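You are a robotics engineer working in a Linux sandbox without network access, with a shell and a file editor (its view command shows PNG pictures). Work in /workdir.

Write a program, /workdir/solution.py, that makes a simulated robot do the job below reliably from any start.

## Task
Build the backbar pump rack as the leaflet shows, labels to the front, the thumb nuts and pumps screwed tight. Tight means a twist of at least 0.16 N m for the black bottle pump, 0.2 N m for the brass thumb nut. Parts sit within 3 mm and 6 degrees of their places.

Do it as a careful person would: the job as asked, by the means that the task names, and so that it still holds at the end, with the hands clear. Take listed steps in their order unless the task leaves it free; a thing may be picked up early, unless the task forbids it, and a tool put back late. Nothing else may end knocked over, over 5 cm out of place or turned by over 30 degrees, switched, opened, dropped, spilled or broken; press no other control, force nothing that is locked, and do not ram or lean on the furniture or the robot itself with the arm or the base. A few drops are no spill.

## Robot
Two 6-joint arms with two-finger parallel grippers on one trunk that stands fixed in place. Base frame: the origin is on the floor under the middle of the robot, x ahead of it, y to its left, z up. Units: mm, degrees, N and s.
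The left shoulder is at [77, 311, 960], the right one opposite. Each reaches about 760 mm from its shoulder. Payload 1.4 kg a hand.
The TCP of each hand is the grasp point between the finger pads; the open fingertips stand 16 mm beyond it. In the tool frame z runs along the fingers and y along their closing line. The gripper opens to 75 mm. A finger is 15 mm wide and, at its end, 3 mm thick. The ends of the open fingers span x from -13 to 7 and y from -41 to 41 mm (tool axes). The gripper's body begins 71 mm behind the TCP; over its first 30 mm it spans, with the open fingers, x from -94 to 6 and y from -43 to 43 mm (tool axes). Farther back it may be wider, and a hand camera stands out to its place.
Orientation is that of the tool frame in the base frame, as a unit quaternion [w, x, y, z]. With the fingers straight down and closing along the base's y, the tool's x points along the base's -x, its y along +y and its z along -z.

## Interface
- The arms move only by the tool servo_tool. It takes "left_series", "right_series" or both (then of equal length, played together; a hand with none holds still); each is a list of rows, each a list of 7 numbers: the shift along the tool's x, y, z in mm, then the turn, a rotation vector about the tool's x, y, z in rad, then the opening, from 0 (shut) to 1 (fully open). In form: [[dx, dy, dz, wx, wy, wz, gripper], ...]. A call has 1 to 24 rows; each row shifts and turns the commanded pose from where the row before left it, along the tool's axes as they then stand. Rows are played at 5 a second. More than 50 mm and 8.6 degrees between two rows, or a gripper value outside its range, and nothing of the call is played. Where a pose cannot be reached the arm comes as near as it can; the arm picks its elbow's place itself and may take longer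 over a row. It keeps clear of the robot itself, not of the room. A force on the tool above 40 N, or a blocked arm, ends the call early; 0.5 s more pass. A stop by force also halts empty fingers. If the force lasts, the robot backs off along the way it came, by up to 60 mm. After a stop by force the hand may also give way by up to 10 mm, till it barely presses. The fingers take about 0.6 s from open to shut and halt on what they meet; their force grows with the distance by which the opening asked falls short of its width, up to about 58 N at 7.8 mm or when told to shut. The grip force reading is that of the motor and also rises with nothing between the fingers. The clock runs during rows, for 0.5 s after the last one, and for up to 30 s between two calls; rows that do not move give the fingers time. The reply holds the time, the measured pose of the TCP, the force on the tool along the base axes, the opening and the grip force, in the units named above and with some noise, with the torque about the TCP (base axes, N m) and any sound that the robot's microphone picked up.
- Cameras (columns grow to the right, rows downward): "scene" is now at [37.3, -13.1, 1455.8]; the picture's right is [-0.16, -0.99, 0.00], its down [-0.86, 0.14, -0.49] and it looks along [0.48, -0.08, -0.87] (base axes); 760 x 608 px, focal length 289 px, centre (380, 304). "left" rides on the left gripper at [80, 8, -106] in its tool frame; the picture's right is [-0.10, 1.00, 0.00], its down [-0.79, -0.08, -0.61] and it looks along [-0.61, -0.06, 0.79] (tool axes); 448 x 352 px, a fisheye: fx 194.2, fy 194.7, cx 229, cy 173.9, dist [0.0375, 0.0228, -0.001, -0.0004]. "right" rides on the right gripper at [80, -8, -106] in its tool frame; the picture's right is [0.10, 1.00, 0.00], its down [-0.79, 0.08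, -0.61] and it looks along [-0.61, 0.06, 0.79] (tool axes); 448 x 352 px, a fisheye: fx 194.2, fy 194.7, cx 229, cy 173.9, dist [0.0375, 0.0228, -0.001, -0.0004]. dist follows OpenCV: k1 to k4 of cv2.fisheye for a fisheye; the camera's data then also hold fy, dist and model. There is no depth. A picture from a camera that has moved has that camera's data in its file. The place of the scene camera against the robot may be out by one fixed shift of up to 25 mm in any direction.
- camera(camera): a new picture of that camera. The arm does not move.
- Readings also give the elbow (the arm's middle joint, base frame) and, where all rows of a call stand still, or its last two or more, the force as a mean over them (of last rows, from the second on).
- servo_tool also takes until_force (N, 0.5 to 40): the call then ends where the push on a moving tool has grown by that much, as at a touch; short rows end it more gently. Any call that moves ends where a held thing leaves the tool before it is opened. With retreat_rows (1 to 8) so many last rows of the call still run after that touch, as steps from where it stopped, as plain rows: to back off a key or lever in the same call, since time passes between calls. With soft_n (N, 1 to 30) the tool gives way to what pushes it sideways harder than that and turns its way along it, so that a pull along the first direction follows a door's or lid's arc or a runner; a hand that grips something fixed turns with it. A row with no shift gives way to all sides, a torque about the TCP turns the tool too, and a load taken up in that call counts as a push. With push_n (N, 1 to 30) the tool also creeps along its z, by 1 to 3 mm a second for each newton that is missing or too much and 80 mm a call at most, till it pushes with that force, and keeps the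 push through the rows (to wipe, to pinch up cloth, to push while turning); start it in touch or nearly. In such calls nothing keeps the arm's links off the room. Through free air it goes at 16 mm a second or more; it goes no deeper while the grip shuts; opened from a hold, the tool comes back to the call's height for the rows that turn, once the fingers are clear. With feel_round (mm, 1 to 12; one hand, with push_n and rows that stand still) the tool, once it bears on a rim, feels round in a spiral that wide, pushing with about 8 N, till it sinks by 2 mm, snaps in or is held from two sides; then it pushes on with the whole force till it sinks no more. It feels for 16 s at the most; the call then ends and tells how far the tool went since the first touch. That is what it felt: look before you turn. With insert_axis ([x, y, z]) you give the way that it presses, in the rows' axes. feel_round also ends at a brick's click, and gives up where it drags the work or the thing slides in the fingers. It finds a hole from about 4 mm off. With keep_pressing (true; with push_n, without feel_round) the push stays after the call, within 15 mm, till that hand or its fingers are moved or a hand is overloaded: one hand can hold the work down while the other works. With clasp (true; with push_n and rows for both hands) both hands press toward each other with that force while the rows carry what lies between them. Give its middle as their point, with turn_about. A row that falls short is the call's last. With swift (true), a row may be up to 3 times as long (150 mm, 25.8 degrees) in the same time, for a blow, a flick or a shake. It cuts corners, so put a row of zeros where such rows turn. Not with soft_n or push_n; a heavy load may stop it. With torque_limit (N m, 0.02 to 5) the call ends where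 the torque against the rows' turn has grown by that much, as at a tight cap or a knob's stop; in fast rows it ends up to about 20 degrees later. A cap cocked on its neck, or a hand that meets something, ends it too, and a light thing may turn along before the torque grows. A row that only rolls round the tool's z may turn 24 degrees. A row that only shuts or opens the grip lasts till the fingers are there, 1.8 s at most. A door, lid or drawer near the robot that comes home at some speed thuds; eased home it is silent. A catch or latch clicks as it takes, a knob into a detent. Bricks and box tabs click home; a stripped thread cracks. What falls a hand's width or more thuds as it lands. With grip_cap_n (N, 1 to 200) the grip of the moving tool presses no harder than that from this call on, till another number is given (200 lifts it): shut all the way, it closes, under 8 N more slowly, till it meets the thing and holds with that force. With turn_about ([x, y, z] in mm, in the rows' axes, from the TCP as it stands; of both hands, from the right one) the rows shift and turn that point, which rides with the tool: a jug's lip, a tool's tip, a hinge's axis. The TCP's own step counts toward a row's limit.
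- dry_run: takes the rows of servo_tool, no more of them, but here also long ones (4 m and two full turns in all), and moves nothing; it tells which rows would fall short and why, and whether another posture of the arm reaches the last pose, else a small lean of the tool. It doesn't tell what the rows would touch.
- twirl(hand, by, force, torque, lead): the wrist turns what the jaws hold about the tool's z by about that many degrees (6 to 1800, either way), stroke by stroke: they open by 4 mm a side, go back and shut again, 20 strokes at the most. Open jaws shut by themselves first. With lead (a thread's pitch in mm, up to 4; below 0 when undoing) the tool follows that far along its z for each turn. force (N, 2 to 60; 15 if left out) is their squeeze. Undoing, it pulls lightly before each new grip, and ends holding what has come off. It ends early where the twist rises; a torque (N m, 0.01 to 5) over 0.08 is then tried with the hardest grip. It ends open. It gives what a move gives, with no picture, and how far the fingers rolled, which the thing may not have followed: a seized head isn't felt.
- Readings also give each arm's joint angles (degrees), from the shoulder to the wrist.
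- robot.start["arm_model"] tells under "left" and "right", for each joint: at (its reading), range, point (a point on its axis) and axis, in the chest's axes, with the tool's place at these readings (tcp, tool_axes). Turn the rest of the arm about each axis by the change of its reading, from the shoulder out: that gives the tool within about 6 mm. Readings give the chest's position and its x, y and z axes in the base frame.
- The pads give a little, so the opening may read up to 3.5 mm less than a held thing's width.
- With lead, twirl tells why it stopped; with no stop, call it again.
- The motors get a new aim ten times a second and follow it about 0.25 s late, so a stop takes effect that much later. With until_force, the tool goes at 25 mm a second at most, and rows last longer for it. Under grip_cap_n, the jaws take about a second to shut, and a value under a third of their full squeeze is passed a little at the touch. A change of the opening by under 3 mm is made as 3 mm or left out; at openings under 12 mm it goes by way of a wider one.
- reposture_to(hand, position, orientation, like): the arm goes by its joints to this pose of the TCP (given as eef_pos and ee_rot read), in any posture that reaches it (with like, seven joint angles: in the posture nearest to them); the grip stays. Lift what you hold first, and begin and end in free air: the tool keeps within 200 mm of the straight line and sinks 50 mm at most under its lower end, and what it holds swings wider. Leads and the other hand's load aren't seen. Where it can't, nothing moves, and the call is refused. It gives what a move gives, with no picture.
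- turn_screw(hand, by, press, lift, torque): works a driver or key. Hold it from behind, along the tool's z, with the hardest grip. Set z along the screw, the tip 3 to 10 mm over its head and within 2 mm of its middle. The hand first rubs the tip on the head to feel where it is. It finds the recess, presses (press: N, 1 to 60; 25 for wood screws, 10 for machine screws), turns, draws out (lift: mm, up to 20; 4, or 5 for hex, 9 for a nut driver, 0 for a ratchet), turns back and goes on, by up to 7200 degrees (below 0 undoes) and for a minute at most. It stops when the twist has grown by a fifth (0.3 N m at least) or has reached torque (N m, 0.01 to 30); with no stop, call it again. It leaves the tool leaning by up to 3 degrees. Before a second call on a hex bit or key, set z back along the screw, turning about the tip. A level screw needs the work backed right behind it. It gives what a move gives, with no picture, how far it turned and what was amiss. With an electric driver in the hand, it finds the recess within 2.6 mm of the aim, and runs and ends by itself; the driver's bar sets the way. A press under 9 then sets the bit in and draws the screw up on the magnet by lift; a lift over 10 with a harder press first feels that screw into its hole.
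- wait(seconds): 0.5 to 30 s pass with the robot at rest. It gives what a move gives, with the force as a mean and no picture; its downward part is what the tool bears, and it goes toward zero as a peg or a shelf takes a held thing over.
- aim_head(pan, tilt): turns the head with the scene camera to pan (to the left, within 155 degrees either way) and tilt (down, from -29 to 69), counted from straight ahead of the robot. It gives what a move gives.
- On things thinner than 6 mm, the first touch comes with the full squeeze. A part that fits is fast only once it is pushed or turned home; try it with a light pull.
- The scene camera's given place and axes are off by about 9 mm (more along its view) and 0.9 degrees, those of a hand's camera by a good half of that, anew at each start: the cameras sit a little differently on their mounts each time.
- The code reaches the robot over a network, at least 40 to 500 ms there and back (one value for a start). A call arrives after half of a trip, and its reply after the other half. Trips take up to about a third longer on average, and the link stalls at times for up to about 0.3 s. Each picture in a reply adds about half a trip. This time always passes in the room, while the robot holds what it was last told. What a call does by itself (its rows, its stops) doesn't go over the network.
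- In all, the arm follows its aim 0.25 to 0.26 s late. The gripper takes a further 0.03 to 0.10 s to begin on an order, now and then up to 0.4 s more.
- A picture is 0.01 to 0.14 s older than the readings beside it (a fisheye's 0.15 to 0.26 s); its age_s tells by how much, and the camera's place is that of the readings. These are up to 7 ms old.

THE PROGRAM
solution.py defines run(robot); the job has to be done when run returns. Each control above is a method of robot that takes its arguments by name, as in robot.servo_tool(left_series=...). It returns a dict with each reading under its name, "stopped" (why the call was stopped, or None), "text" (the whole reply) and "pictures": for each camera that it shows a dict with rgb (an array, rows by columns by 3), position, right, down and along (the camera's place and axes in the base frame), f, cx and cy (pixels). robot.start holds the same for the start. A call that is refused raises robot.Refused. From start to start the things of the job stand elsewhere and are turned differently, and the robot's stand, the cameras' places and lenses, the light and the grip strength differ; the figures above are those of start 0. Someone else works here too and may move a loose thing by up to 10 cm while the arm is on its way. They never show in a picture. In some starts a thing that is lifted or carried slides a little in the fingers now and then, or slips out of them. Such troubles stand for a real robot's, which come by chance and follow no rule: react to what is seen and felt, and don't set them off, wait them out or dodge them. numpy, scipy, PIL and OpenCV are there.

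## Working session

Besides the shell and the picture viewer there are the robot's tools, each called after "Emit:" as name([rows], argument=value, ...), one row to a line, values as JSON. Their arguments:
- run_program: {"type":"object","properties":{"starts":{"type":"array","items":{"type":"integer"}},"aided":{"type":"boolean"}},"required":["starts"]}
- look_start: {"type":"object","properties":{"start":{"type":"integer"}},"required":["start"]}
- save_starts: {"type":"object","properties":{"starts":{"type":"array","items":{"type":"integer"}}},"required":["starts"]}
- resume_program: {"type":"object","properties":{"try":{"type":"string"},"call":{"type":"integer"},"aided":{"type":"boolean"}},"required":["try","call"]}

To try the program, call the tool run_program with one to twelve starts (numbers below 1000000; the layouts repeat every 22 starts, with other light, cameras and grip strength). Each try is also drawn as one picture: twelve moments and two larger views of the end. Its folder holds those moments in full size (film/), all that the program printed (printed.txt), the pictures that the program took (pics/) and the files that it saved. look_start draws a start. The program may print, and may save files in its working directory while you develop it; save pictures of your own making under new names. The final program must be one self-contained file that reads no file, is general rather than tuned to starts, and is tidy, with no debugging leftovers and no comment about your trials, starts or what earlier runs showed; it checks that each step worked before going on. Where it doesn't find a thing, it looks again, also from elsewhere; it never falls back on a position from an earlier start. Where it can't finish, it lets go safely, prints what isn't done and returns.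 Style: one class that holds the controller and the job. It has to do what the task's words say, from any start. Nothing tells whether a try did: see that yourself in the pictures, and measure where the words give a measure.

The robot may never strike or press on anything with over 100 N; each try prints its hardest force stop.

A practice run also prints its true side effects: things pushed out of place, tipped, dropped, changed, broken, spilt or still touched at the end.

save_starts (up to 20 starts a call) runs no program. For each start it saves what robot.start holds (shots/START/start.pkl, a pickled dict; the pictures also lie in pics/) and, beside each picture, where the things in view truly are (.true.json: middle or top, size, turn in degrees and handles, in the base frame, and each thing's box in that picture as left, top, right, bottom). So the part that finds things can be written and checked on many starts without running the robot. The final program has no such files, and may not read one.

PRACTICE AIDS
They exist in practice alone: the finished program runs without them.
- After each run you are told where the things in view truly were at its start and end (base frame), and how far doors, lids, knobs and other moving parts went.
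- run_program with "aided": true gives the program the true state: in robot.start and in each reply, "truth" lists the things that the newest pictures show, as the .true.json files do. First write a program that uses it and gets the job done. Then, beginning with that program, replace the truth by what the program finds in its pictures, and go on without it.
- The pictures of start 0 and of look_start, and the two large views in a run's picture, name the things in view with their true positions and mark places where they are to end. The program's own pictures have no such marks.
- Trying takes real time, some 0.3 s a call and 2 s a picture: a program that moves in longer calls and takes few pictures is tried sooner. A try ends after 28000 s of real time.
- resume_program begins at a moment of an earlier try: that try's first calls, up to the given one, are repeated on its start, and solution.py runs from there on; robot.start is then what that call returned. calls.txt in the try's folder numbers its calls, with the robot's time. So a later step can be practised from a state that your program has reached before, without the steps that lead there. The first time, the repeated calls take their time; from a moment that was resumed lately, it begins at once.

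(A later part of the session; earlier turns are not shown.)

Emit:
run_program(starts=[0,1,2,3,4,5,6,7,8,9,10,11], aided=true)

```text
start 0: the program crashed; ended at 860 s after 460 calls; force stops 0; side effects: none; picture: runs/037_start0/film.png
truly, at the start (base frame, mm): purple backbar bottle middle [518.0, 163.0, 801.0], turned 148.0 degrees; purple name tag middle [405.0, 32.0, 763.0], turned -95.0 degrees; orange backbar bottle middle [572.0, 326.0, 801.0], turned -89.0 degrees; orange name tag middle [399.0, -40.0, 763.0], turned -95.0 degrees; green backbar bottle middle [749.0, 290.0, 801.0], turned 25.0 degrees; green name tag middle [411.0, 104.0, 763.0], turned -95.0 degrees; white keeper plate middle [549.0, -238.0, 756.0], turned -1.0 degrees; black drip pan middle [632.0, -324.0, 748.0], turned 3.0 degrees; steel drip grate middle [608.0, -409.0, 752.0], turned -10.0 degrees; black bottle pump middle [479.0, 248.0, 816.0], turned -90.0 degrees; black bottle pump middle [554.0, 248.0, 816.0], turned -90.0 degrees; black bottle pump middle [629.0, 248.0, 816.0], turned -90.0 degrees; brass thumb nut middle [400.0, -163.0, 746.0], turned -78.0 degrees; brass thumb nut middle [444.0, -368.0, 746.0], turned -118.0 degrees; wooden tag holder middle [405.0, 32.0, 748.0], turned -95.0 degrees; small yellow t-shirt middle [538.0, 558.0, 770.0], its own corners (two of the hem, then the upper outer ends) [[522.0, 593.0, 748.0], [520.0, 566.0, 741.0], [452.0, 501.0, 741.0], [638.0, 587.0, 741.0]], the middle of its top edge [563.0, 516.0, 741.0], 21% lying open
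truly, at the end (base frame, mm): purple backbar bottle middle [527.0, 170.0, 801.0], turned 165.0 degrees; purple name tag middle [436.0, 20.0, 750.0], turned -95.0 degrees; orange backbar bottle middle [572.0, 326.0, 801.0], turned -89.0 degrees; orange name tag middle [397.0, -40.0, 763.0], turned -95.0 degrees; green backbar bottle middle [617.0, -107.0, 809.0], turned 91.0 degrees; green name tag middle [411.0, 103.0, 763.0], turned -95.0 degrees; white keeper plate middle [549.0, -238.0, 756.0], turned -1.0 degrees; black drip pan middle [632.0, -324.0, 748.0], turned 3.0 degrees; steel drip grate middle [608.0, -409.0, 752.0], turned -10.0 degrees; black bottle pump middle [611.0, -106.0, 831.0], turned -103.0 degrees; black bottle pump middle [469.0, -33.0, 760.0], turned -22.0 degrees; black bottle pump middle [629.0, 248.0, 816.0], turned -90.0 degrees; brass thumb nut middle [426.0, -84.0, 746.0], turned 124.0 degrees; brass thumb nut middle [444.0, -368.0, 746.0], turned -118.0 degrees; small yellow t-shirt middle [538.0, 558.0, 770.0], its own corners (two of the hem, then the upper outer ends) [[522.0, 593.0, 748.0], [520.0, 566.0, 741.0], [452.0, 501.0, 741.0], [638.0, 587.0, 741.0]], the middle of its top edge [563.0, 516.0, 741.0], 21% lying open
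Traceback (most recent call last):
  File "solution.py", line 2037, in run
    try: job(d)
         ~~~^^^
  File "solution.py", line 2087, in job
    d.mark('dropped');views=[v for h in SIDE for v in d.take_tour(h)];d.mark('toured');d.save()
                                                                                       ~~~~~~^^
  File "solution.py", line 2016, in save
    pickle.dump(dict(views=[slim(v) for v in s.live]+s.views[len(s.live):],drives=s.drives,calls=s.robot.calls,state=s.getstate(),marks=s.marks),open('log.pkl','wb'))
    ~~~~~~~~~~~^^^^^^^^^^^^^^^^^^^^^^^^^^^^^^^^^^^^^^^^^^^^^^^^^^^^^^^^^^^^^^^^^^^^^^^^^^^^^^^^^^^^^^^^^^^^^^^^^^^^^^^^^^^^^^^^^^^^^^^^^^^^^^^^^^^^^^^^^^^^^^^^^^^^^^^
AttributeError: Can't get local object 'job.<locals>.<lambda>'

During handling of the above exception, another exception occurred:

Traceback (most recent call last):
  File "solution.py", line 2038, in run
    finally: d.save(); log('cpu',time.process_time(),'robot',d.robot.t,'calls',d.robot.n,'rss',resource.getrusage(0).ru_maxrss//1000,'wall',time.time()-T0)
             ~~~~~~^^
  File "solution.py", line 2016, in save
    pickle.dump(dict(views=[slim(v) for v in s.live]+s.views[len(s.live):],drives=s.drives,calls=s.robot.calls,state=s.getstate(),marks=s.marks),open('log.pkl','wb'))
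    ~~~~~~~~~~~^^^^^^^^^^^^^^^^^^^^^^^^^^^^^^^^^^^^^^^^^^^^^^^^^^^^^^^^^^^^^^^^^^^^^^^^^^^^^^^^^^^^^^^^^^^^^^^^^^^^^^^^^^^^^^^^^^^^^^^^^^^^^^^^^^^^^^^^^^^^^^^^^^^^^^^
AttributeError: Can't get local object 'job.<locals>.<lambda>'

start 1: the program crashed; ended at 1053 s after 621 calls; force stops 0; side effects: none; picture: runs/037_start1/film.png
truly, at the start (base frame, mm): purple backbar bottle middle [544.0, 145.0, 801.0], turned -5.0 degrees; purple name tag middle [352.0, 23.0, 763.0], turned -97.0 degrees; orange backbar bottle middle [641.0, 284.0, 801.0], turned -100.0 degrees; orange name tag middle [343.0, -48.0, 763.0], turned -97.0 degrees; green backbar bottle middle [446.0, 326.0, 801.0], turned -152.0 degrees; green name tag middle [360.0, 95.0, 763.0], turned -97.0 degrees; white keeper plate middle [421.0, -215.0, 756.0], turned -2.0 degrees; black drip pan middle [566.0, -313.0, 748.0], turned 2.0 degrees; steel drip grate middle [507.0, -420.0, 752.0], turned -7.0 degrees; black bottle pump middle [379.0, 248.0, 816.0], turned -90.0 degrees; black bottle pump middle [454.0, 248.0, 816.0], turned -90.0 degrees; black bottle pump middle [529.0, 248.0, 816.0], turned -90.0 degrees; brass thumb nut middle [301.0, -325.0, 746.0], turned -99.0 degrees; brass thumb nut middle [356.0, -314.0, 746.0], turned -72.0 degrees; wooden plate rest middle [421.0, -215.0, 747.0], turned -92.0 degrees; small yellow t-shirt middle [438.0, 558.0, 770.0], its own corners (two of the hem, then the upper outer ends) [[422.0, 593.0, 748.0], [420.0, 566.0, 741.0], [352.0, 501.0, 741.0], [538.0, 587.0, 741.0]], the middle of its top edge [463.0, 516.0, 741.0], 21% lying open
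truly, at the end (base frame, mm): purple backbar bottle middle [573.0, 93.0, 769.0], turned -137.0 degrees; purple name tag middle [384.0, 33.0, 752.0], turned -97.0 degrees; orange backbar bottle middle [641.0, 284.0, 801.0], turned -100.0 degrees; orange name tag middle [343.0, -48.0, 763.0], turned -97.0 degrees; green backbar bottle middle [490.0, 148.0, 764.0], turned -21.0 degrees; green name tag middle [360.0, 95.0, 763.0], turned -97.0 degrees; white keeper plate middle [421.0, -215.0, 756.0], turned -2.0 degrees; black drip pan middle [566.0, -313.0, 748.0], turned 2.0 degrees; steel drip grate middle [507.0, -420.0, 752.0], turned -7.0 degrees; black bottle pump middle [379.0, 248.0, 816.0], turned -90.0 degrees; black bottle pump middle [507.0, 82.0, 781.0], turned -36.0 degrees; black bottle pump middle [485.0, 118.0, 766.0], turned 159.0 degrees; brass thumb nut middle [301.0, -325.0, 746.0], turned -99.0 degrees; brass thumb nut middle [423.0, -256.0, 746.0], turned -62.0 degrees; small yellow t-shirt middle [438.0, 558.0, 770.0], its own corners (two of the hem, then the upper outer ends) [[422.0, 593.0, 748.0], [420.0, 566.0, 741.0], [352.0, 501.0, 741.0], [538.0, 587.0, 741.0]], the middle of its top edge [463.0, 516.0, 741.0], 21% lying open; folded yellow t-shirt middle [405.0, 820.0, 771.0], turned -179.0 degrees
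Traceback (most recent call last):
  File "solution.py", line 2037, in run
    try: job(d)
         ~~~^^^
  File "solution.py", line 2087, in job
    d.mark('dropped');views=[v for h in SIDE for v in d.take_tour(h)];d.mark('toured');d.save()
                                                                                       ~~~~~~^^
  File "solution.py", line 2016, in save
    pickle.dump(dict(views=[slim(v) for v in s.live]+s.views[len(s.live):],drives=s.drives,calls=s.robot.calls,state=s.getstate(),marks=s.marks),open('log.pkl','wb'))
    ~~~~~~~~~~~^^^^^^^^^^^^^^^^^^^^^^^^^^^^^^^^^^^^^^^^^^^^^^^^^^^^^^^^^^^^^^^^^^^^^^^^^^^^^^^^^^^^^^^^^^^^^^^^^^^^^^^^^^^^^^^^^^^^^^^^^^^^^^^^^^^^^^^^^^^^^^^^^^^^^^^
AttributeError: Can't get local object 'job.<locals>.<lambda>'

During handling of the above exception, another exception occurred:

Traceback (most recent call last):
  File "solution.py", line 2038, in run
    finally: d.save(); log('cpu',time.process_time(),'robot',d.robot.t,'calls',d.robot.n,'rss',resource.getrusage(0).ru_maxrss//1000,'wall',time.time()-T0)
             ~~~~~~^^
  File "solution.py", line 2016, in save
    pickle.dump(dict(views=[slim(v) for v in s.live]+s.views[len(s.live):],drives=s.drives,calls=s.robot.calls,state=s.getstate(),marks=s.marks),open('log.pkl','wb'))
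    ~~~~~~~~~~~^^^^^^^^^^^^^^^^^^^^^^^^^^^^^^^^^^^^^^^^^^^^^^^^^^^^^^^^^^^^^^^^^^^^^^^^^^^^^^^^^^^^^^^^^^^^^^^^^^^^^^^^^^^^^^^^^^^^^^^^^^^^^^^^^^^^^^^^^^^^^^^^^^^^^^^
AttributeError: Can't get local object 'job.<locals>.<lambda>'

start 2: the program crashed; ended at 1350 s after 688 calls; force stops 0; side effects: none; picture: runs/037_start2/film.png
truly, at the start (base frame, mm): purple backbar bottle middle [727.0, 324.0, 801.0], turned -167.0 degrees; purple name tag middle [386.0, 82.0, 763.0], turned -85.0 degrees; orange backbar bottle middle [469.0, 212.0, 801.0], turned 139.0 degrees; orange name tag middle [393.0, 10.0, 763.0], turned -85.0 degrees; green backbar bottle middle [586.0, 205.0, 801.0], turned 84.0 degrees; green name tag middle [380.0, 154.0, 763.0], turned -85.0 degrees; white keeper plate middle [503.0, -169.0, 756.0], turned -1.0 degrees; black drip pan middle [533.0, -271.0, 748.0], turned -165.0 degrees; steel drip grate middle [554.0, -381.0, 752.0], turned 171.0 degrees; black bottle pump middle [429.0, 298.0, 816.0], turned -90.0 degrees; black bottle pump middle [504.0, 298.0, 816.0], turned -90.0 degrees; black bottle pump middle [579.0, 298.0, 816.0], turned -90.0 degrees; brass thumb nut middle [341.0, -253.0, 746.0], turned -73.0 degrees; brass thumb nut middle [356.0, -375.0, 746.0], turned -72.0 degrees; wooden tag holder middle [386.0, 82.0, 748.0], turned -85.0 degrees; wooden plate rest middle [503.0, -169.0, 747.0], turned -91.0 degrees
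truly, at the end (base frame, mm): purple backbar bottle middle [425.0, 106.0, 771.0], turned 5.0 degrees; purple name tag middle [427.0, 24.0, 742.0], turned -87.0 degrees; orange backbar bottle middle [472.0, 222.0, 801.0], turned 136.0 degrees; orange name tag middle [392.0, 10.0, 763.0], turned -85.0 degrees; green backbar bottle middle [658.0, -78.0, 789.0], turned 90.0 degrees; green name tag middle [376.0, 154.0, 763.0], turned -85.0 degrees; white keeper plate middle [503.0, -169.0, 756.0], turned -1.0 degrees; black drip pan middle [533.0, -271.0, 748.0], turned -165.0 degrees; steel drip grate middle [554.0, -381.0, 752.0], turned 171.0 degrees; black bottle pump middle [531.0, -103.0, 765.0], turned -77.0 degrees; black bottle pump middle [499.0, -14.0, 761.0], turned -178.0 degrees; black bottle pump middle [485.0, 308.0, 753.0], turned 148.0 degrees; brass thumb nut middle [482.0, -42.0, 754.0], turned -5.0 degrees; brass thumb nut middle [356.0, -375.0, 746.0], turned -72.0 degrees; small yellow t-shirt middle [488.0, 608.0, 770.0], its own corners (two of the hem, then the upper outer ends) [[472.0, 643.0, 748.0], [470.0, 616.0, 741.0], [402.0, 551.0, 741.0], [588.0, 637.0, 741.0]], the middle of its top edge [513.0, 566.0, 741.0], 21% lying open
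Traceback (most recent call last):
  File "solution.py", line 2037, in run
    try: job(d)
         ~~~^^^
  File "solution.py", line 2087, in job
    d.mark('dropped');views=[v for h in SIDE for v in d.take_tour(h)];d.mark('toured');d.save()
                                                                                       ~~~~~~^^
  File "solution.py", line 2016, in save
    pickle.dump(dict(views=[slim(v) for v in s.live]+s.views[len(s.live):],drives=s.drives,calls=s.robot.calls,state=s.getstate(),marks=s.marks),open('log.pkl','wb'))
    ~~~~~~~~~~~^^^^^^^^^^^^^^^^^^^^^^^^^^^^^^^^^^^^^^^^^^^^^^^^^^^^^^^^^^^^^^^^^^^^^^^^^^^^^^^^^^^^^^^^^^^^^^^^^^^^^^^^^^^^^^^^^^^^^^^^^^^^^^^^^^^^^^^^^^^^^^^^^^^^^^^
AttributeError: Can't get local object 'job.<locals>.<lambda>'

During handling of the above exception, another exception occurred:

Traceback (most recent call last):
  File "solution.py", line 2038, in run
    finally: d.save(); log('cpu',time.process_time(),'robot',d.robot.t,'calls',d.robot.n,'rss',resource.getrusage(0).ru_maxrss//1000,'wall',time.time()-T0)
             ~~~~~~^^
  File "solution.py", line 2016, in save
    pickle.dump(dict(views=[slim(v) for v in s.live]+s.views[len(s.live):],drives=s.drives,calls=s.robot.calls,state=s.getstate(),marks=s.marks),open('log.pkl','wb'))
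    ~~~~~~~~~~~^^^^^^^^^^^^^^^^^^^^^^^^^^^^^^^^^^^^^^^^^^^^^^^^^^^^^^^^^^^^^^^^^^^^^^^^^^^^^^^^^^^^^^^^^^^^^^^^^^^^^^^^^^^^^^^^^^^^^^^^^^^^^^^^^^^^^^^^^^^^^^^^^^^^^^^
AttributeError: Can't get local object 'job.<locals>.<lambda>'

start 3: the program crashed; ended at 1431 s after 631 calls; force stops 0; side effects: none; picture: runs/037_start3/film.png
truly, at the start (base frame, mm): purple backbar bottle middle [731.0, 281.0, 801.0], turned -17.0 degrees; purple name tag middle [378.0, 24.0, 763.0], turned -71.0 degrees; orange backbar bottle middle [348.0, 343.0, 801.0], turned -158.0 degrees; orange name tag middle [401.0, -44.0, 763.0], turned -71.0 degrees; green backbar bottle middle [653.0, 270.0, 801.0], turned -155.0 degrees; green name tag middle [355.0, 92.0, 763.0], turned -71.0 degrees; white keeper plate middle [502.0, -180.0, 756.0], turned -5.0 degrees; black drip pan middle [515.0, -383.0, 748.0], turned 177.0 degrees; steel drip grate middle [550.0, -306.0, 752.0], turned -2.0 degrees; black bottle pump middle [429.0, 298.0, 816.0], turned -90.0 degrees; black bottle pump middle [504.0, 298.0, 816.0], turned -90.0 degrees; black bottle pump middle [579.0, 298.0, 816.0], turned -90.0 degrees; brass thumb nut middle [349.0, -248.0, 746.0], turned 33.0 degrees; brass thumb nut middle [377.0, -360.0, 746.0], turned -100.0 degrees; wooden tag holder middle [378.0, 24.0, 748.0], turned -71.0 degrees; wooden plate rest middle [502.0, -180.0, 747.0], turned -95.0 degrees
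truly, at the end (base frame, mm): purple backbar bottle middle [411.0, 187.0, 764.0], turned -90.0 degrees; purple name tag middle [378.0, 24.0, 763.0], turned -71.0 degrees; orange backbar bottle middle [348.0, 343.0, 801.0], turned -158.0 degrees; orange name tag middle [401.0, -44.0, 763.0], turned -71.0 degrees; green backbar bottle middle [567.0, -56.0, 809.0], turned 90.0 degrees; green name tag middle [355.0, 92.0, 763.0], turned -71.0 degrees; white keeper plate middle [502.0, -180.0, 756.0], turned -5.0 degrees; black drip pan middle [515.0, -383.0, 748.0], turned 177.0 degrees; steel drip grate middle [550.0, -306.0, 752.0], turned -2.0 degrees; black bottle pump middle [429.0, 298.0, 816.0], turned -89.0 degrees; black bottle pump middle [688.0, 209.0, 760.0], turned 132.0 degrees; black bottle pump middle [585.0, 293.0, 832.0], turned -117.0 degrees; brass thumb nut middle [349.0, -248.0, 746.0], turned 33.0 degrees; brass thumb nut middle [377.0, -360.0, 746.0], turned -100.0 degrees; small yellow t-shirt middle [488.0, 608.0, 770.0], its own corners (two of the hem, then the upper outer ends) [[472.0, 643.0, 748.0], [470.0, 616.0, 741.0], [402.0, 551.0, 741.0], [588.0, 637.0, 741.0]], the middle of its top edge [513.0, 566.0, 741.0], 21% lying open
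Traceback (most recent call last):
  File "solution.py", line 2037, in run
    try: job(d)
         ~~~^^^
  File "solution.py", line 2087, in job
    d.mark('dropped');views=[v for h in SIDE for v in d.take_tour(h)];d.mark('toured');d.save()
                                                                                       ~~~~~~^^
  File "solution.py", line 2016, in save
    pickle.dump(dict(views=[slim(v) for v in s.live]+s.views[len(s.live):],drives=s.drives,calls=s.robot.calls,state=s.getstate(),marks=s.marks),open('log.pkl','wb'))
    ~~~~~~~~~~~^^^^^^^^^^^^^^^^^^^^^^^^^^^^^^^^^^^^^^^^^^^^^^^^^^^^^^^^^^^^^^^^^^^^^^^^^^^^^^^^^^^^^^^^^^^^^^^^^^^^^^^^^^^^^^^^^^^^^^^^^^^^^^^^^^^^^^^^^^^^^^^^^^^^^^^
AttributeError: Can't get local object 'job.<locals>.<lambda>'

During handling of the above exception, another exception occurred:

Traceback (most recent call last):
  File "solution.py", line 2038, in run
    finally: d.save(); log('cpu',time.process_time(),'robot',d.robot.t,'calls',d.robot.n,'rss',resource.getrusage(0).ru_maxrss//1000,'wall',time.time()-T0)
             ~~~~~~^^
  File "solution.py", line 2016, in save
    pickle.dump(dict(views=[slim(v) for v in s.live]+s.views[len(s.live):],drives=s.drives,calls=s.robot.calls,state=s.getstate(),marks=s.marks),open('log.pkl','wb'))
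    ~~~~~~~~~~~^^^^^^^^^^^^^^^^^^^^^^^^^^^^^^^^^^^^^^^^^^^^^^^^^^^^^^^^^^^^^^^^^^^^^^^^^^^^^^^^^^^^^^^^^^^^^^^^^^^^^^^^^^^^^^^^^^^^^^^^^^^^^^^^^^^^^^^^^^^^^^^^^^^^^^^
AttributeError: Can't get local object 'job.<locals>.<lambda>'

start 4: the program ran to its end; ended at 629 s after 314 calls; force stops 0; side effects: none; picture: runs/037_start4/film.png
truly, at the start (base frame, mm): purple backbar bottle middle [459.0, 258.0, 801.0], turned 33.0 degrees; purple name tag middle [389.0, 25.0, 763.0], turned -78.0 degrees; orange backbar bottle middle [459.0, 436.0, 801.0], turned -47.0 degrees; orange name tag middle [404.0, -46.0, 763.0], turned -78.0 degrees; green backbar bottle middle [375.0, 207.0, 801.0], turned -12.0 degrees; green name tag middle [375.0, 95.0, 763.0], turned -78.0 degrees; white keeper plate middle [498.0, -133.0, 756.0], turned 0.0 degrees; black drip pan middle [527.0, -207.0, 748.0], turned 1.0 degrees; steel drip grate middle [545.0, -304.0, 752.0], turned -163.0 degrees; black bottle pump middle [429.0, 348.0, 816.0], turned -90.0 degrees; black bottle pump middle [504.0, 348.0, 816.0], turned -90.0 degrees; black bottle pump middle [579.0, 348.0, 816.0], turned -90.0 degrees; brass thumb nut middle [350.0, -249.0, 746.0], turned -39.0 degrees; brass thumb nut middle [372.0, -312.0, 746.0], turned -111.0 degrees; wooden tag holder middle [389.0, 25.0, 748.0], turned -78.0 degrees; wooden plate rest middle [498.0, -133.0, 747.0], turned -90.0 degrees
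truly, at the end (base frame, mm): purple backbar bottle middle [495.0, 257.0, 770.0], turned 102.0 degrees; purple name tag middle [423.0, 84.0, 742.0], turned -179.0 degrees; orange backbar bottle middle [399.0, 225.0, 779.0], turned -36.0 degrees; orange name tag middle [420.0, -2.0, 758.0], turned -88.0 degrees; green name tag middle [375.0, 95.0, 763.0], turned -79.0 degrees; white keeper plate middle [476.0, 29.0, 761.0], turned -62.0 degrees; black drip pan middle [527.0, -207.0, 748.0], turned 1.0 degrees; steel drip grate middle [548.0, -304.0, 752.0], turned -163.0 degrees; black bottle pump middle [455.0, 216.0, 750.0], turned -69.0 degrees; black bottle pump middle [525.0, 210.0, 755.0], turned -51.0 degrees; brass thumb nut middle [474.0, 99.0, 760.0], turned 72.0 degrees; brass thumb nut middle [445.0, -262.0, 746.0], turned -111.0 degrees; wooden tag holder middle [389.0, 24.0, 748.0], turned -79.0 degrees; steel pump rack middle [524.0, 65.0, 801.0], turned -90.0 degrees; wooden plate rest middle [498.0, -133.0, 747.0], turned -90.0 degrees; leaflet middle [766.0, -17.0, 873.0], turned -86.0 degrees

start 5: the program ran to its end; ended at 734 s after 327 calls; force stops 0; side effects: none; picture: runs/037_start5/film.png
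truly, at the start (base frame, mm): purple backbar bottle middle [591.0, 315.0, 801.0], turned 39.0 degrees; purple name tag middle [425.0, -14.0, 763.0], turned -108.0 degrees; orange backbar bottle middle [755.0, 265.0, 801.0], turned 76.0 degrees; orange name tag middle [403.0, -83.0, 763.0], turned -108.0 degrees; green backbar bottle middle [507.0, 165.0, 801.0], turned -54.0 degrees; green name tag middle [447.0, 54.0, 763.0], turned -108.0 degrees; white keeper plate middle [550.0, -222.0, 756.0], turned -3.0 degrees; black drip pan middle [598.0, -299.0, 748.0], turned -1.0 degrees; steel drip grate middle [571.0, -411.0, 752.0], turned -29.0 degrees; black bottle pump middle [479.0, 248.0, 816.0], turned -90.0 degrees; black bottle pump middle [554.0, 248.0, 816.0], turned -90.0 degrees; black bottle pump middle [629.0, 248.0, 816.0], turned -90.0 degrees; brass thumb nut middle [455.0, -287.0, 746.0], turned -85.0 degrees; brass thumb nut middle [439.0, -372.0, 746.0], turned -103.0 degrees; wooden tag holder middle [425.0, -14.0, 748.0], turned -108.0 degrees; small yellow t-shirt middle [538.0, 558.0, 770.0], its own corners (two of the hem, then the upper outer ends) [[522.0, 593.0, 748.0], [520.0, 566.0, 741.0], [452.0, 501.0, 741.0], [638.0, 587.0, 741.0]], the middle of its top edge [563.0, 516.0, 741.0], 21% lying open
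truly, at the end (base frame, mm): purple backbar bottle middle [564.0, 124.0, 770.0], turned -110.0 degrees; purple name tag middle [436.0, 2.0, 774.0], turned -105.0 degrees; orange backbar bottle middle [665.0, 185.0, 766.0], turned -51.0 degrees; orange name tag middle [482.0, -42.0, 758.0], turned -100.0 degrees; green backbar bottle middle [485.0, 196.0, 805.0], turned -46.0 degrees; green name tag middle [447.0, 55.0, 763.0], turned -108.0 degrees; white keeper plate middle [550.0, -221.0, 756.0], turned -3.0 degrees; black drip pan middle [587.0, -287.0, 748.0], turned 1.0 degrees; steel drip grate middle [633.0, -366.0, 752.0], turned 1.0 degrees; black bottle pump middle [620.0, 61.0, 772.0], turned -40.0 degrees; black bottle pump middle [553.0, 18.0, 777.0], turned -71.0 degrees; black bottle pump middle [629.0, 248.0, 816.0], turned -90.0 degrees; brass thumb nut middle [548.0, 203.0, 746.0], turned -21.0 degrees; brass thumb nut middle [436.0, -370.0, 746.0], turned -99.0 degrees; small yellow t-shirt middle [538.0, 558.0, 770.0], its own corners (two of the hem, then the upper outer ends) [[522.0, 593.0, 748.0], [520.0, 566.0, 741.0], [452.0, 501.0, 741.0], [638.0, 587.0, 741.0]], the middle of its top edge [563.0, 516.0, 741.0], 21% lying open; steel pump rack middle [574.0, -35.0, 801.0], turned -90.0 degrees

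start 6: the program ran to its end; ended at 641 s after 312 calls; force stops 0; side effects: none; picture: runs/037_start6/film.png
truly, at the start (base frame, mm): purple backbar bottle middle [360.0, 403.0, 801.0], turned 101.0 degrees; purple name tag middle [402.0, 33.0, 763.0], turned -90.0 degrees; orange backbar bottle middle [566.0, 260.0, 801.0], turned -131.0 degrees; orange name tag middle [402.0, -39.0, 763.0], turned -90.0 degrees; green backbar bottle middle [529.0, 426.0, 801.0], turned 48.0 degrees; green name tag middle [401.0, 105.0, 763.0], turned -90.0 degrees; white keeper plate middle [495.0, -136.0, 756.0], turned 1.0 degrees; black drip pan middle [535.0, -227.0, 748.0], turned -2.0 degrees; steel drip grate middle [640.0, -299.0, 752.0], turned 179.0 degrees; black bottle pump middle [429.0, 348.0, 816.0], turned -90.0 degrees; black bottle pump middle [504.0, 348.0, 816.0], turned -90.0 degrees; black bottle pump middle [579.0, 348.0, 816.0], turned -90.0 degrees; brass thumb nut middle [371.0, -198.0, 746.0], turned -80.0 degrees; brass thumb nut middle [354.0, -301.0, 746.0], turned 132.0 degrees; wooden tag holder middle [402.0, 33.0, 748.0], turned -90.0 degrees; wooden plate rest middle [495.0, -136.0, 747.0], turned -89.0 degrees
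truly, at the end (base frame, mm): purple backbar bottle middle [403.0, 405.0, 764.0], turned 111.0 degrees; purple name tag middle [433.0, 122.0, 748.0], turned -90.0 degrees; orange backbar bottle middle [488.0, 196.0, 777.0], turned -105.0 degrees; orange name tag middle [421.0, 57.0, 758.0], turned -84.0 degrees; green backbar bottle middle [529.0, 426.0, 801.0], turned 48.0 degrees; green name tag middle [399.0, 107.0, 763.0], turned -90.0 degrees; white keeper plate middle [404.0, -54.0, 760.0], turned 58.0 degrees; black drip pan middle [535.0, -227.0, 748.0], turned -2.0 degrees; steel drip grate middle [619.0, -40.0, 753.0], turned -108.0 degrees; black bottle pump middle [534.0, 312.0, 809.0], turned -76.0 degrees; black bottle pump middle [620.0, 185.0, 753.0], turned -1.0 degrees; black bottle pump middle [579.0, 348.0, 816.0], turned -90.0 degrees; brass thumb nut middle [572.0, 133.0, 754.0], turned -134.0 degrees; brass thumb nut middle [452.0, -163.0, 746.0], turned -175.0 degrees; steel pump rack middle [524.0, 65.0, 801.0], turned -90.0 degrees; wooden tag holder middle [399.0, 35.0, 748.0], turned -90.0 degrees

start 7: the program ran to its end; ended at 621 s after 307 calls; force stops 0; side effects: none; picture: runs/037_start7/film.png
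truly, at the start (base frame, mm): purple backbar bottle middle [512.0, 245.0, 801.0], turned -6.0 degrees; purple name tag middle [433.0, 49.0, 763.0], turned -103.0 degrees; orange backbar bottle middle [740.0, 381.0, 801.0], turned -129.0 degrees; orange name tag middle [417.0, -21.0, 763.0], turned -103.0 degrees; green backbar bottle middle [411.0, 222.0, 801.0], turned -129.0 degrees; green name tag middle [449.0, 119.0, 763.0], turned -103.0 degrees; white keeper plate middle [531.0, -126.0, 756.0], turned -5.0 degrees; black drip pan middle [575.0, -200.0, 748.0], turned 2.0 degrees; steel drip grate middle [591.0, -307.0, 752.0], turned 20.0 degrees; black bottle pump middle [479.0, 348.0, 816.0], turned -90.0 degrees; black bottle pump middle [554.0, 348.0, 816.0], turned -90.0 degrees; black bottle pump middle [629.0, 348.0, 816.0], turned -90.0 degrees; brass thumb nut middle [436.0, -187.0, 746.0], turned -97.0 degrees; brass thumb nut middle [429.0, -301.0, 746.0], turned -80.0 degrees; small yellow t-shirt middle [538.0, 658.0, 770.0], its own corners (two of the hem, then the upper outer ends) [[522.0, 693.0, 748.0], [520.0, 666.0, 741.0], [452.0, 601.0, 741.0], [638.0, 687.0, 741.0]], the middle of its top edge [563.0, 616.0, 741.0], 21% lying open
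truly, at the end (base frame, mm): purple backbar bottle middle [522.0, 132.0, 783.0], turned -85.0 degrees; purple name tag middle [478.0, 74.0, 742.0], turned -95.0 degrees; orange backbar bottle middle [561.0, 16.0, 783.0], turned -157.0 degrees; orange name tag middle [468.0, 35.0, 746.0], turned -88.0 degrees; green name tag middle [444.0, 119.0, 763.0], turned -103.0 degrees; white keeper plate middle [512.0, -4.0, 766.0], turned -48.0 degrees; black drip pan middle [575.0, -200.0, 748.0], turned 2.0 degrees; steel drip grate middle [579.0, -307.0, 752.0], turned 20.0 degrees; black bottle pump middle [497.0, 276.0, 753.0], turned -86.0 degrees; black bottle pump middle [619.0, 109.0, 782.0], turned 65.0 degrees; black bottle pump middle [629.0, 348.0, 816.0], turned -90.0 degrees; brass thumb nut middle [461.0, -283.0, 746.0], turned -76.0 degrees; steel pump rack middle [574.0, 65.0, 801.0], turned -90.0 degrees; wooden tag holder middle [431.0, 49.0, 748.0], turned -103.0 degrees; wooden plate rest middle [531.0, -126.0, 747.0], turned -95.0 degrees; leaflet middle [806.0, 77.0, 873.0], turned -89.0 degrees

start 8: the program ran to its end; ended at 782 s after 320 calls; force stops 0; side effects: none; picture: runs/037_start8/film.png
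truly, at the start (base frame, mm): purple backbar bottle middle [562.0, 200.0, 801.0], turned -99.0 degrees; purple name tag middle [394.0, 52.0, 763.0], turned -100.0 degrees; orange backbar bottle middle [581.0, 376.0, 801.0], turned 179.0 degrees; orange name tag middle [382.0, -19.0, 763.0], turned -100.0 degrees; green backbar bottle middle [414.0, 219.0, 801.0], turned -129.0 degrees; green name tag middle [406.0, 123.0, 763.0], turned -100.0 degrees; white keeper plate middle [498.0, -166.0, 756.0], turned 5.0 degrees; black drip pan middle [580.0, -245.0, 748.0], turned 1.0 degrees; steel drip grate middle [518.0, -364.0, 752.0], turned -23.0 degrees; black bottle pump middle [429.0, 298.0, 816.0], turned -90.0 degrees; black bottle pump middle [504.0, 298.0, 816.0], turned -90.0 degrees; black bottle pump middle [579.0, 298.0, 816.0], turned -90.0 degrees; brass thumb nut middle [396.0, -233.0, 746.0], turned -88.0 degrees; brass thumb nut middle [367.0, -323.0, 746.0], turned -63.0 degrees; small yellow t-shirt middle [488.0, 608.0, 770.0], its own corners (two of the hem, then the upper outer ends) [[472.0, 643.0, 748.0], [470.0, 616.0, 741.0], [402.0, 551.0, 741.0], [588.0, 637.0, 741.0]], the middle of its top edge [513.0, 566.0, 741.0], 21% lying open
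truly, at the end (base frame, mm): purple backbar bottle middle [459.0, 162.0, 772.0], turned -59.0 degrees; purple name tag middle [430.0, 95.0, 742.0], turned -92.0 degrees; orange backbar bottle middle [539.0, 363.0, 801.0], turned 179.0 degrees; orange name tag middle [487.0, 18.0, 750.0], turned -90.0 degrees; green backbar bottle middle [414.0, 219.0, 801.0], turned -129.0 degrees; green name tag middle [393.0, 127.0, 763.0], turned -99.0 degrees; white keeper plate middle [484.0, 1.0, 764.0], turned 85.0 degrees; black drip pan middle [426.0, -10.0, 762.0], turned 72.0 degrees; steel drip grate middle [518.0, -364.0, 752.0], turned -23.0 degrees; black bottle pump middle [532.0, 217.0, 753.0], turned 62.0 degrees; black bottle pump middle [504.0, 298.0, 816.0], turned -90.0 degrees; black bottle pump middle [531.0, -12.0, 771.0], turned 178.0 degrees; brass thumb nut middle [489.0, -72.0, 758.0], turned 22.0 degrees; small yellow t-shirt middle [488.0, 608.0, 770.0], its own corners (two of the hem, then the upper outer ends) [[472.0, 643.0, 748.0], [470.0, 616.0, 741.0], [402.0, 551.0, 741.0], [588.0, 637.0, 741.0]], the middle of its top edge [513.0, 566.0, 741.0], 21% lying open; wooden tag holder middle [385.0, 55.0, 748.0], turned -99.0 degrees; steel pump rack middle [524.0, 15.0, 801.0], turned -90.0 degrees

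start 9: the program ran to its end; ended at 631 s after 324 calls; force stops 0; side effects: none; picture: runs/037_start9/film.png
truly, at the start (base frame, mm): purple backbar bottle middle [534.0, 273.0, 801.0], turned -83.0 degrees; purple name tag middle [357.0, -47.0, 763.0], turned -93.0 degrees; orange backbar bottle middle [432.0, 279.0, 801.0], turned -171.0 degrees; orange name tag middle [354.0, -119.0, 763.0], turned -93.0 degrees; green backbar bottle middle [493.0, 108.0, 801.0], turned 176.0 degrees; green name tag middle [361.0, 25.0, 763.0], turned -93.0 degrees; white keeper plate middle [509.0, -273.0, 756.0], turned -5.0 degrees; black drip pan middle [522.0, -373.0, 748.0], turned -3.0 degrees; steel drip grate middle [512.0, -469.0, 752.0], turned 163.0 degrees; black bottle pump middle [429.0, 198.0, 816.0], turned -90.0 degrees; black bottle pump middle [504.0, 198.0, 816.0], turned -90.0 degrees; black bottle pump middle [579.0, 198.0, 816.0], turned -90.0 degrees; brass thumb nut middle [368.0, -335.0, 746.0], turned -83.0 degrees; brass thumb nut middle [384.0, -389.0, 746.0], turned 107.0 degrees; wooden tag holder middle [357.0, -47.0, 748.0], turned -93.0 degrees; small yellow t-shirt middle [488.0, 508.0, 770.0], its own corners (two of the hem, then the upper outer ends) [[472.0, 543.0, 748.0], [470.0, 516.0, 741.0], [402.0, 451.0, 741.0], [588.0, 537.0, 741.0]], the middle of its top edge [513.0, 466.0, 741.0], 21% lying open
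truly, at the end (base frame, mm): purple backbar bottle middle [564.0, 107.0, 764.0], turned 85.0 degrees; purple name tag middle [422.0, -21.0, 742.0], turned -96.0 degrees; orange backbar bottle middle [357.0, 183.0, 764.0], turned -43.0 degrees; orange name tag middle [406.0, -110.0, 742.0], turned -106.0 degrees; green backbar bottle middle [473.0, 116.0, 801.0], turned 146.0 degrees; green name tag middle [360.0, 25.0, 763.0], turned -92.0 degrees; white keeper plate middle [530.0, -245.0, 752.0], turned 13.0 degrees; black drip pan middle [426.0, -119.0, 761.0], turned 82.0 degrees; steel drip grate middle [512.0, -469.0, 752.0], turned 163.0 degrees; black bottle pump middle [609.0, 167.0, 753.0], turned 64.0 degrees; black bottle pump middle [442.0, 42.0, 760.0], turned -60.0 degrees; black bottle pump middle [579.0, 198.0, 816.0], turned -90.0 degrees; brass thumb nut middle [419.0, -229.0, 752.0], turned 162.0 degrees; brass thumb nut middle [380.0, -369.0, 746.0], turned 71.0 degrees; wooden tag holder middle [357.0, -47.0, 748.0], turned -92.0 degrees; steel pump rack middle [524.0, -85.0, 801.0], turned -90.0 degrees

start 10: the program ran to its end; ended at 789 s after 341 calls; force stops 0; side effects: none; picture: runs/037_start10/film.png
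truly, at the start (base frame, mm): purple backbar bottle middle [748.0, 210.0, 801.0], turned 41.0 degrees; purple name tag middle [369.0, 33.0, 763.0], turned -101.0 degrees; orange backbar bottle middle [353.0, 212.0, 801.0], turned -78.0 degrees; orange name tag middle [355.0, -38.0, 763.0], turned -101.0 degrees; green backbar bottle middle [519.0, 124.0, 801.0], turned -158.0 degrees; green name tag middle [382.0, 103.0, 763.0], turned -101.0 degrees; white keeper plate middle [470.0, -276.0, 756.0], turned 7.0 degrees; black drip pan middle [425.0, -484.0, 748.0], turned 179.0 degrees; steel drip grate middle [527.0, -393.0, 752.0], turned 177.0 degrees; black bottle pump middle [429.0, 198.0, 816.0], turned -90.0 degrees; black bottle pump middle [504.0, 198.0, 816.0], turned -90.0 degrees; black bottle pump middle [579.0, 198.0, 816.0], turned -90.0 degrees; brass thumb nut middle [349.0, -364.0, 746.0], turned -81.0 degrees; brass thumb nut middle [360.0, -422.0, 746.0], turned -78.0 degrees; small yellow t-shirt middle [488.0, 508.0, 770.0], its own corners (two of the hem, then the upper outer ends) [[472.0, 543.0, 748.0], [470.0, 516.0, 741.0], [402.0, 451.0, 741.0], [588.0, 537.0, 741.0]], the middle of its top edge [513.0, 466.0, 741.0], 21% lying open; wooden plate rest middle [470.0, -276.0, 747.0], turned -83.0 degrees
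truly, at the end (base frame, mm): purple backbar bottle middle [657.0, 281.0, 764.0], turned 148.0 degrees; purple name tag middle [380.0, 27.0, 774.0], turned -105.0 degrees; orange backbar bottle middle [491.0, -136.0, 777.0], turned 0.0 degrees; orange name tag middle [423.0, -73.0, 742.0], turned -88.0 degrees; green backbar bottle middle [520.0, 122.0, 801.0], turned -156.0 degrees; green name tag middle [381.0, 102.0, 763.0], turned -101.0 degrees; white keeper plate middle [469.0, -275.0, 756.0], turned 8.0 degrees; black drip pan middle [483.0, -303.0, 765.0], turned -146.0 degrees; black bottle pump middle [541.0, 188.0, 769.0], turned 99.0 degrees; black bottle pump middle [608.0, -97.0, 763.0], turned 71.0 degrees; black bottle pump middle [579.0, 198.0, 816.0], turned -90.0 degrees; brass thumb nut middle [350.0, -364.0, 746.0], turned -77.0 degrees; brass thumb nut middle [502.0, -32.0, 754.0], turned -33.0 degrees; steel pump rack middle [524.0, -85.0, 801.0], turned -90.0 degrees; wooden plate rest middle [470.0, -276.0, 747.0], turned -83.0 degrees; wooden tag holder middle [367.0, 32.0, 748.0], turned -101.0 degrees

start 11: the program ran to its end; ended at 744 s after 316 calls; force stops 0; side effects: none; picture: runs/037_start11/film.png
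truly, at the start (base frame, mm): purple backbar bottle middle [721.0, 352.0, 801.0], turned 5.0 degrees; purple name tag middle [379.0, 34.0, 763.0], turned -95.0 degrees; orange backbar bottle middle [373.0, 232.0, 801.0], turned 80.0 degrees; orange name tag middle [372.0, -37.0, 763.0], turned -95.0 degrees; green backbar bottle middle [549.0, 218.0, 801.0], turned -94.0 degrees; green name tag middle [385.0, 106.0, 763.0], turned -95.0 degrees; white keeper plate middle [502.0, -186.0, 756.0], turned 1.0 degrees; black drip pan middle [578.0, -277.0, 748.0], turned -7.0 degrees; steel drip grate middle [540.0, -364.0, 752.0], turned 6.0 degrees; black bottle pump middle [429.0, 298.0, 816.0], turned -90.0 degrees; black bottle pump middle [504.0, 298.0, 816.0], turned -90.0 degrees; black bottle pump middle [579.0, 298.0, 816.0], turned -90.0 degrees; brass thumb nut middle [382.0, -126.0, 746.0], turned 63.0 degrees; brass thumb nut middle [437.0, -270.0, 746.0], turned -118.0 degrees; wooden tag holder middle [379.0, 34.0, 748.0], turned -95.0 degrees; wooden plate rest middle [502.0, -186.0, 747.0], turned -89.0 degrees
truly, at the end (base frame, mm): purple backbar bottle middle [629.0, 234.0, 764.0], turned 172.0 degrees; purple name tag middle [459.0, 92.0, 772.0], turned -92.0 degrees; orange backbar bottle middle [424.0, 120.0, 773.0], turned 173.0 degrees; orange name tag middle [392.0, -15.0, 758.0], turned -91.0 degrees; green backbar bottle middle [520.0, 242.0, 801.0], turned 0.0 degrees; green name tag middle [380.0, 106.0, 763.0], turned -96.0 degrees; white keeper plate middle [502.0, -186.0, 756.0], turned 1.0 degrees; black drip pan middle [419.0, -38.0, 748.0], turned 89.0 degrees; steel drip grate middle [448.0, -36.0, 764.0], turned 90.0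 degrees; black bottle pump middle [529.0, 190.0, 755.0], turned -117.0 degrees; black bottle pump middle [539.0, -19.0, 771.0], turned -91.0 degrees; brass thumb nut middle [518.0, 27.0, 754.0], turned 118.0 degrees; brass thumb nut middle [490.0, -143.0, 746.0], turned -53.0 degrees; wooden tag holder middle [376.0, 34.0, 748.0], turned -96.0 degrees; steel pump rack middle [524.0, 15.0, 801.0], turned -90.0 degrees; wooden plate rest middle [502.0, -186.0, 747.0], turned -89.0 degrees
```

```bash
cd /workdir; ls; ls runs | tail -5; wc -l src/*.py
```

```text
__pycache__
build.sh
mk.sh
old
pics
runs
shots
solution.py
src
start0
tools
v
037_start5
037_start6
037_start7
037_start8
037_start9
   182 src/10_geometry.py
   160 src/20_camera.py
   241 src/30_shapes.py
   208 src/40_fitting.py
   104 src/45_grips.py
   364 src/50_control.py
   113 src/60_survey.py
   442 src/70_handling.py
   131 src/80_job.py
  1945 total
```

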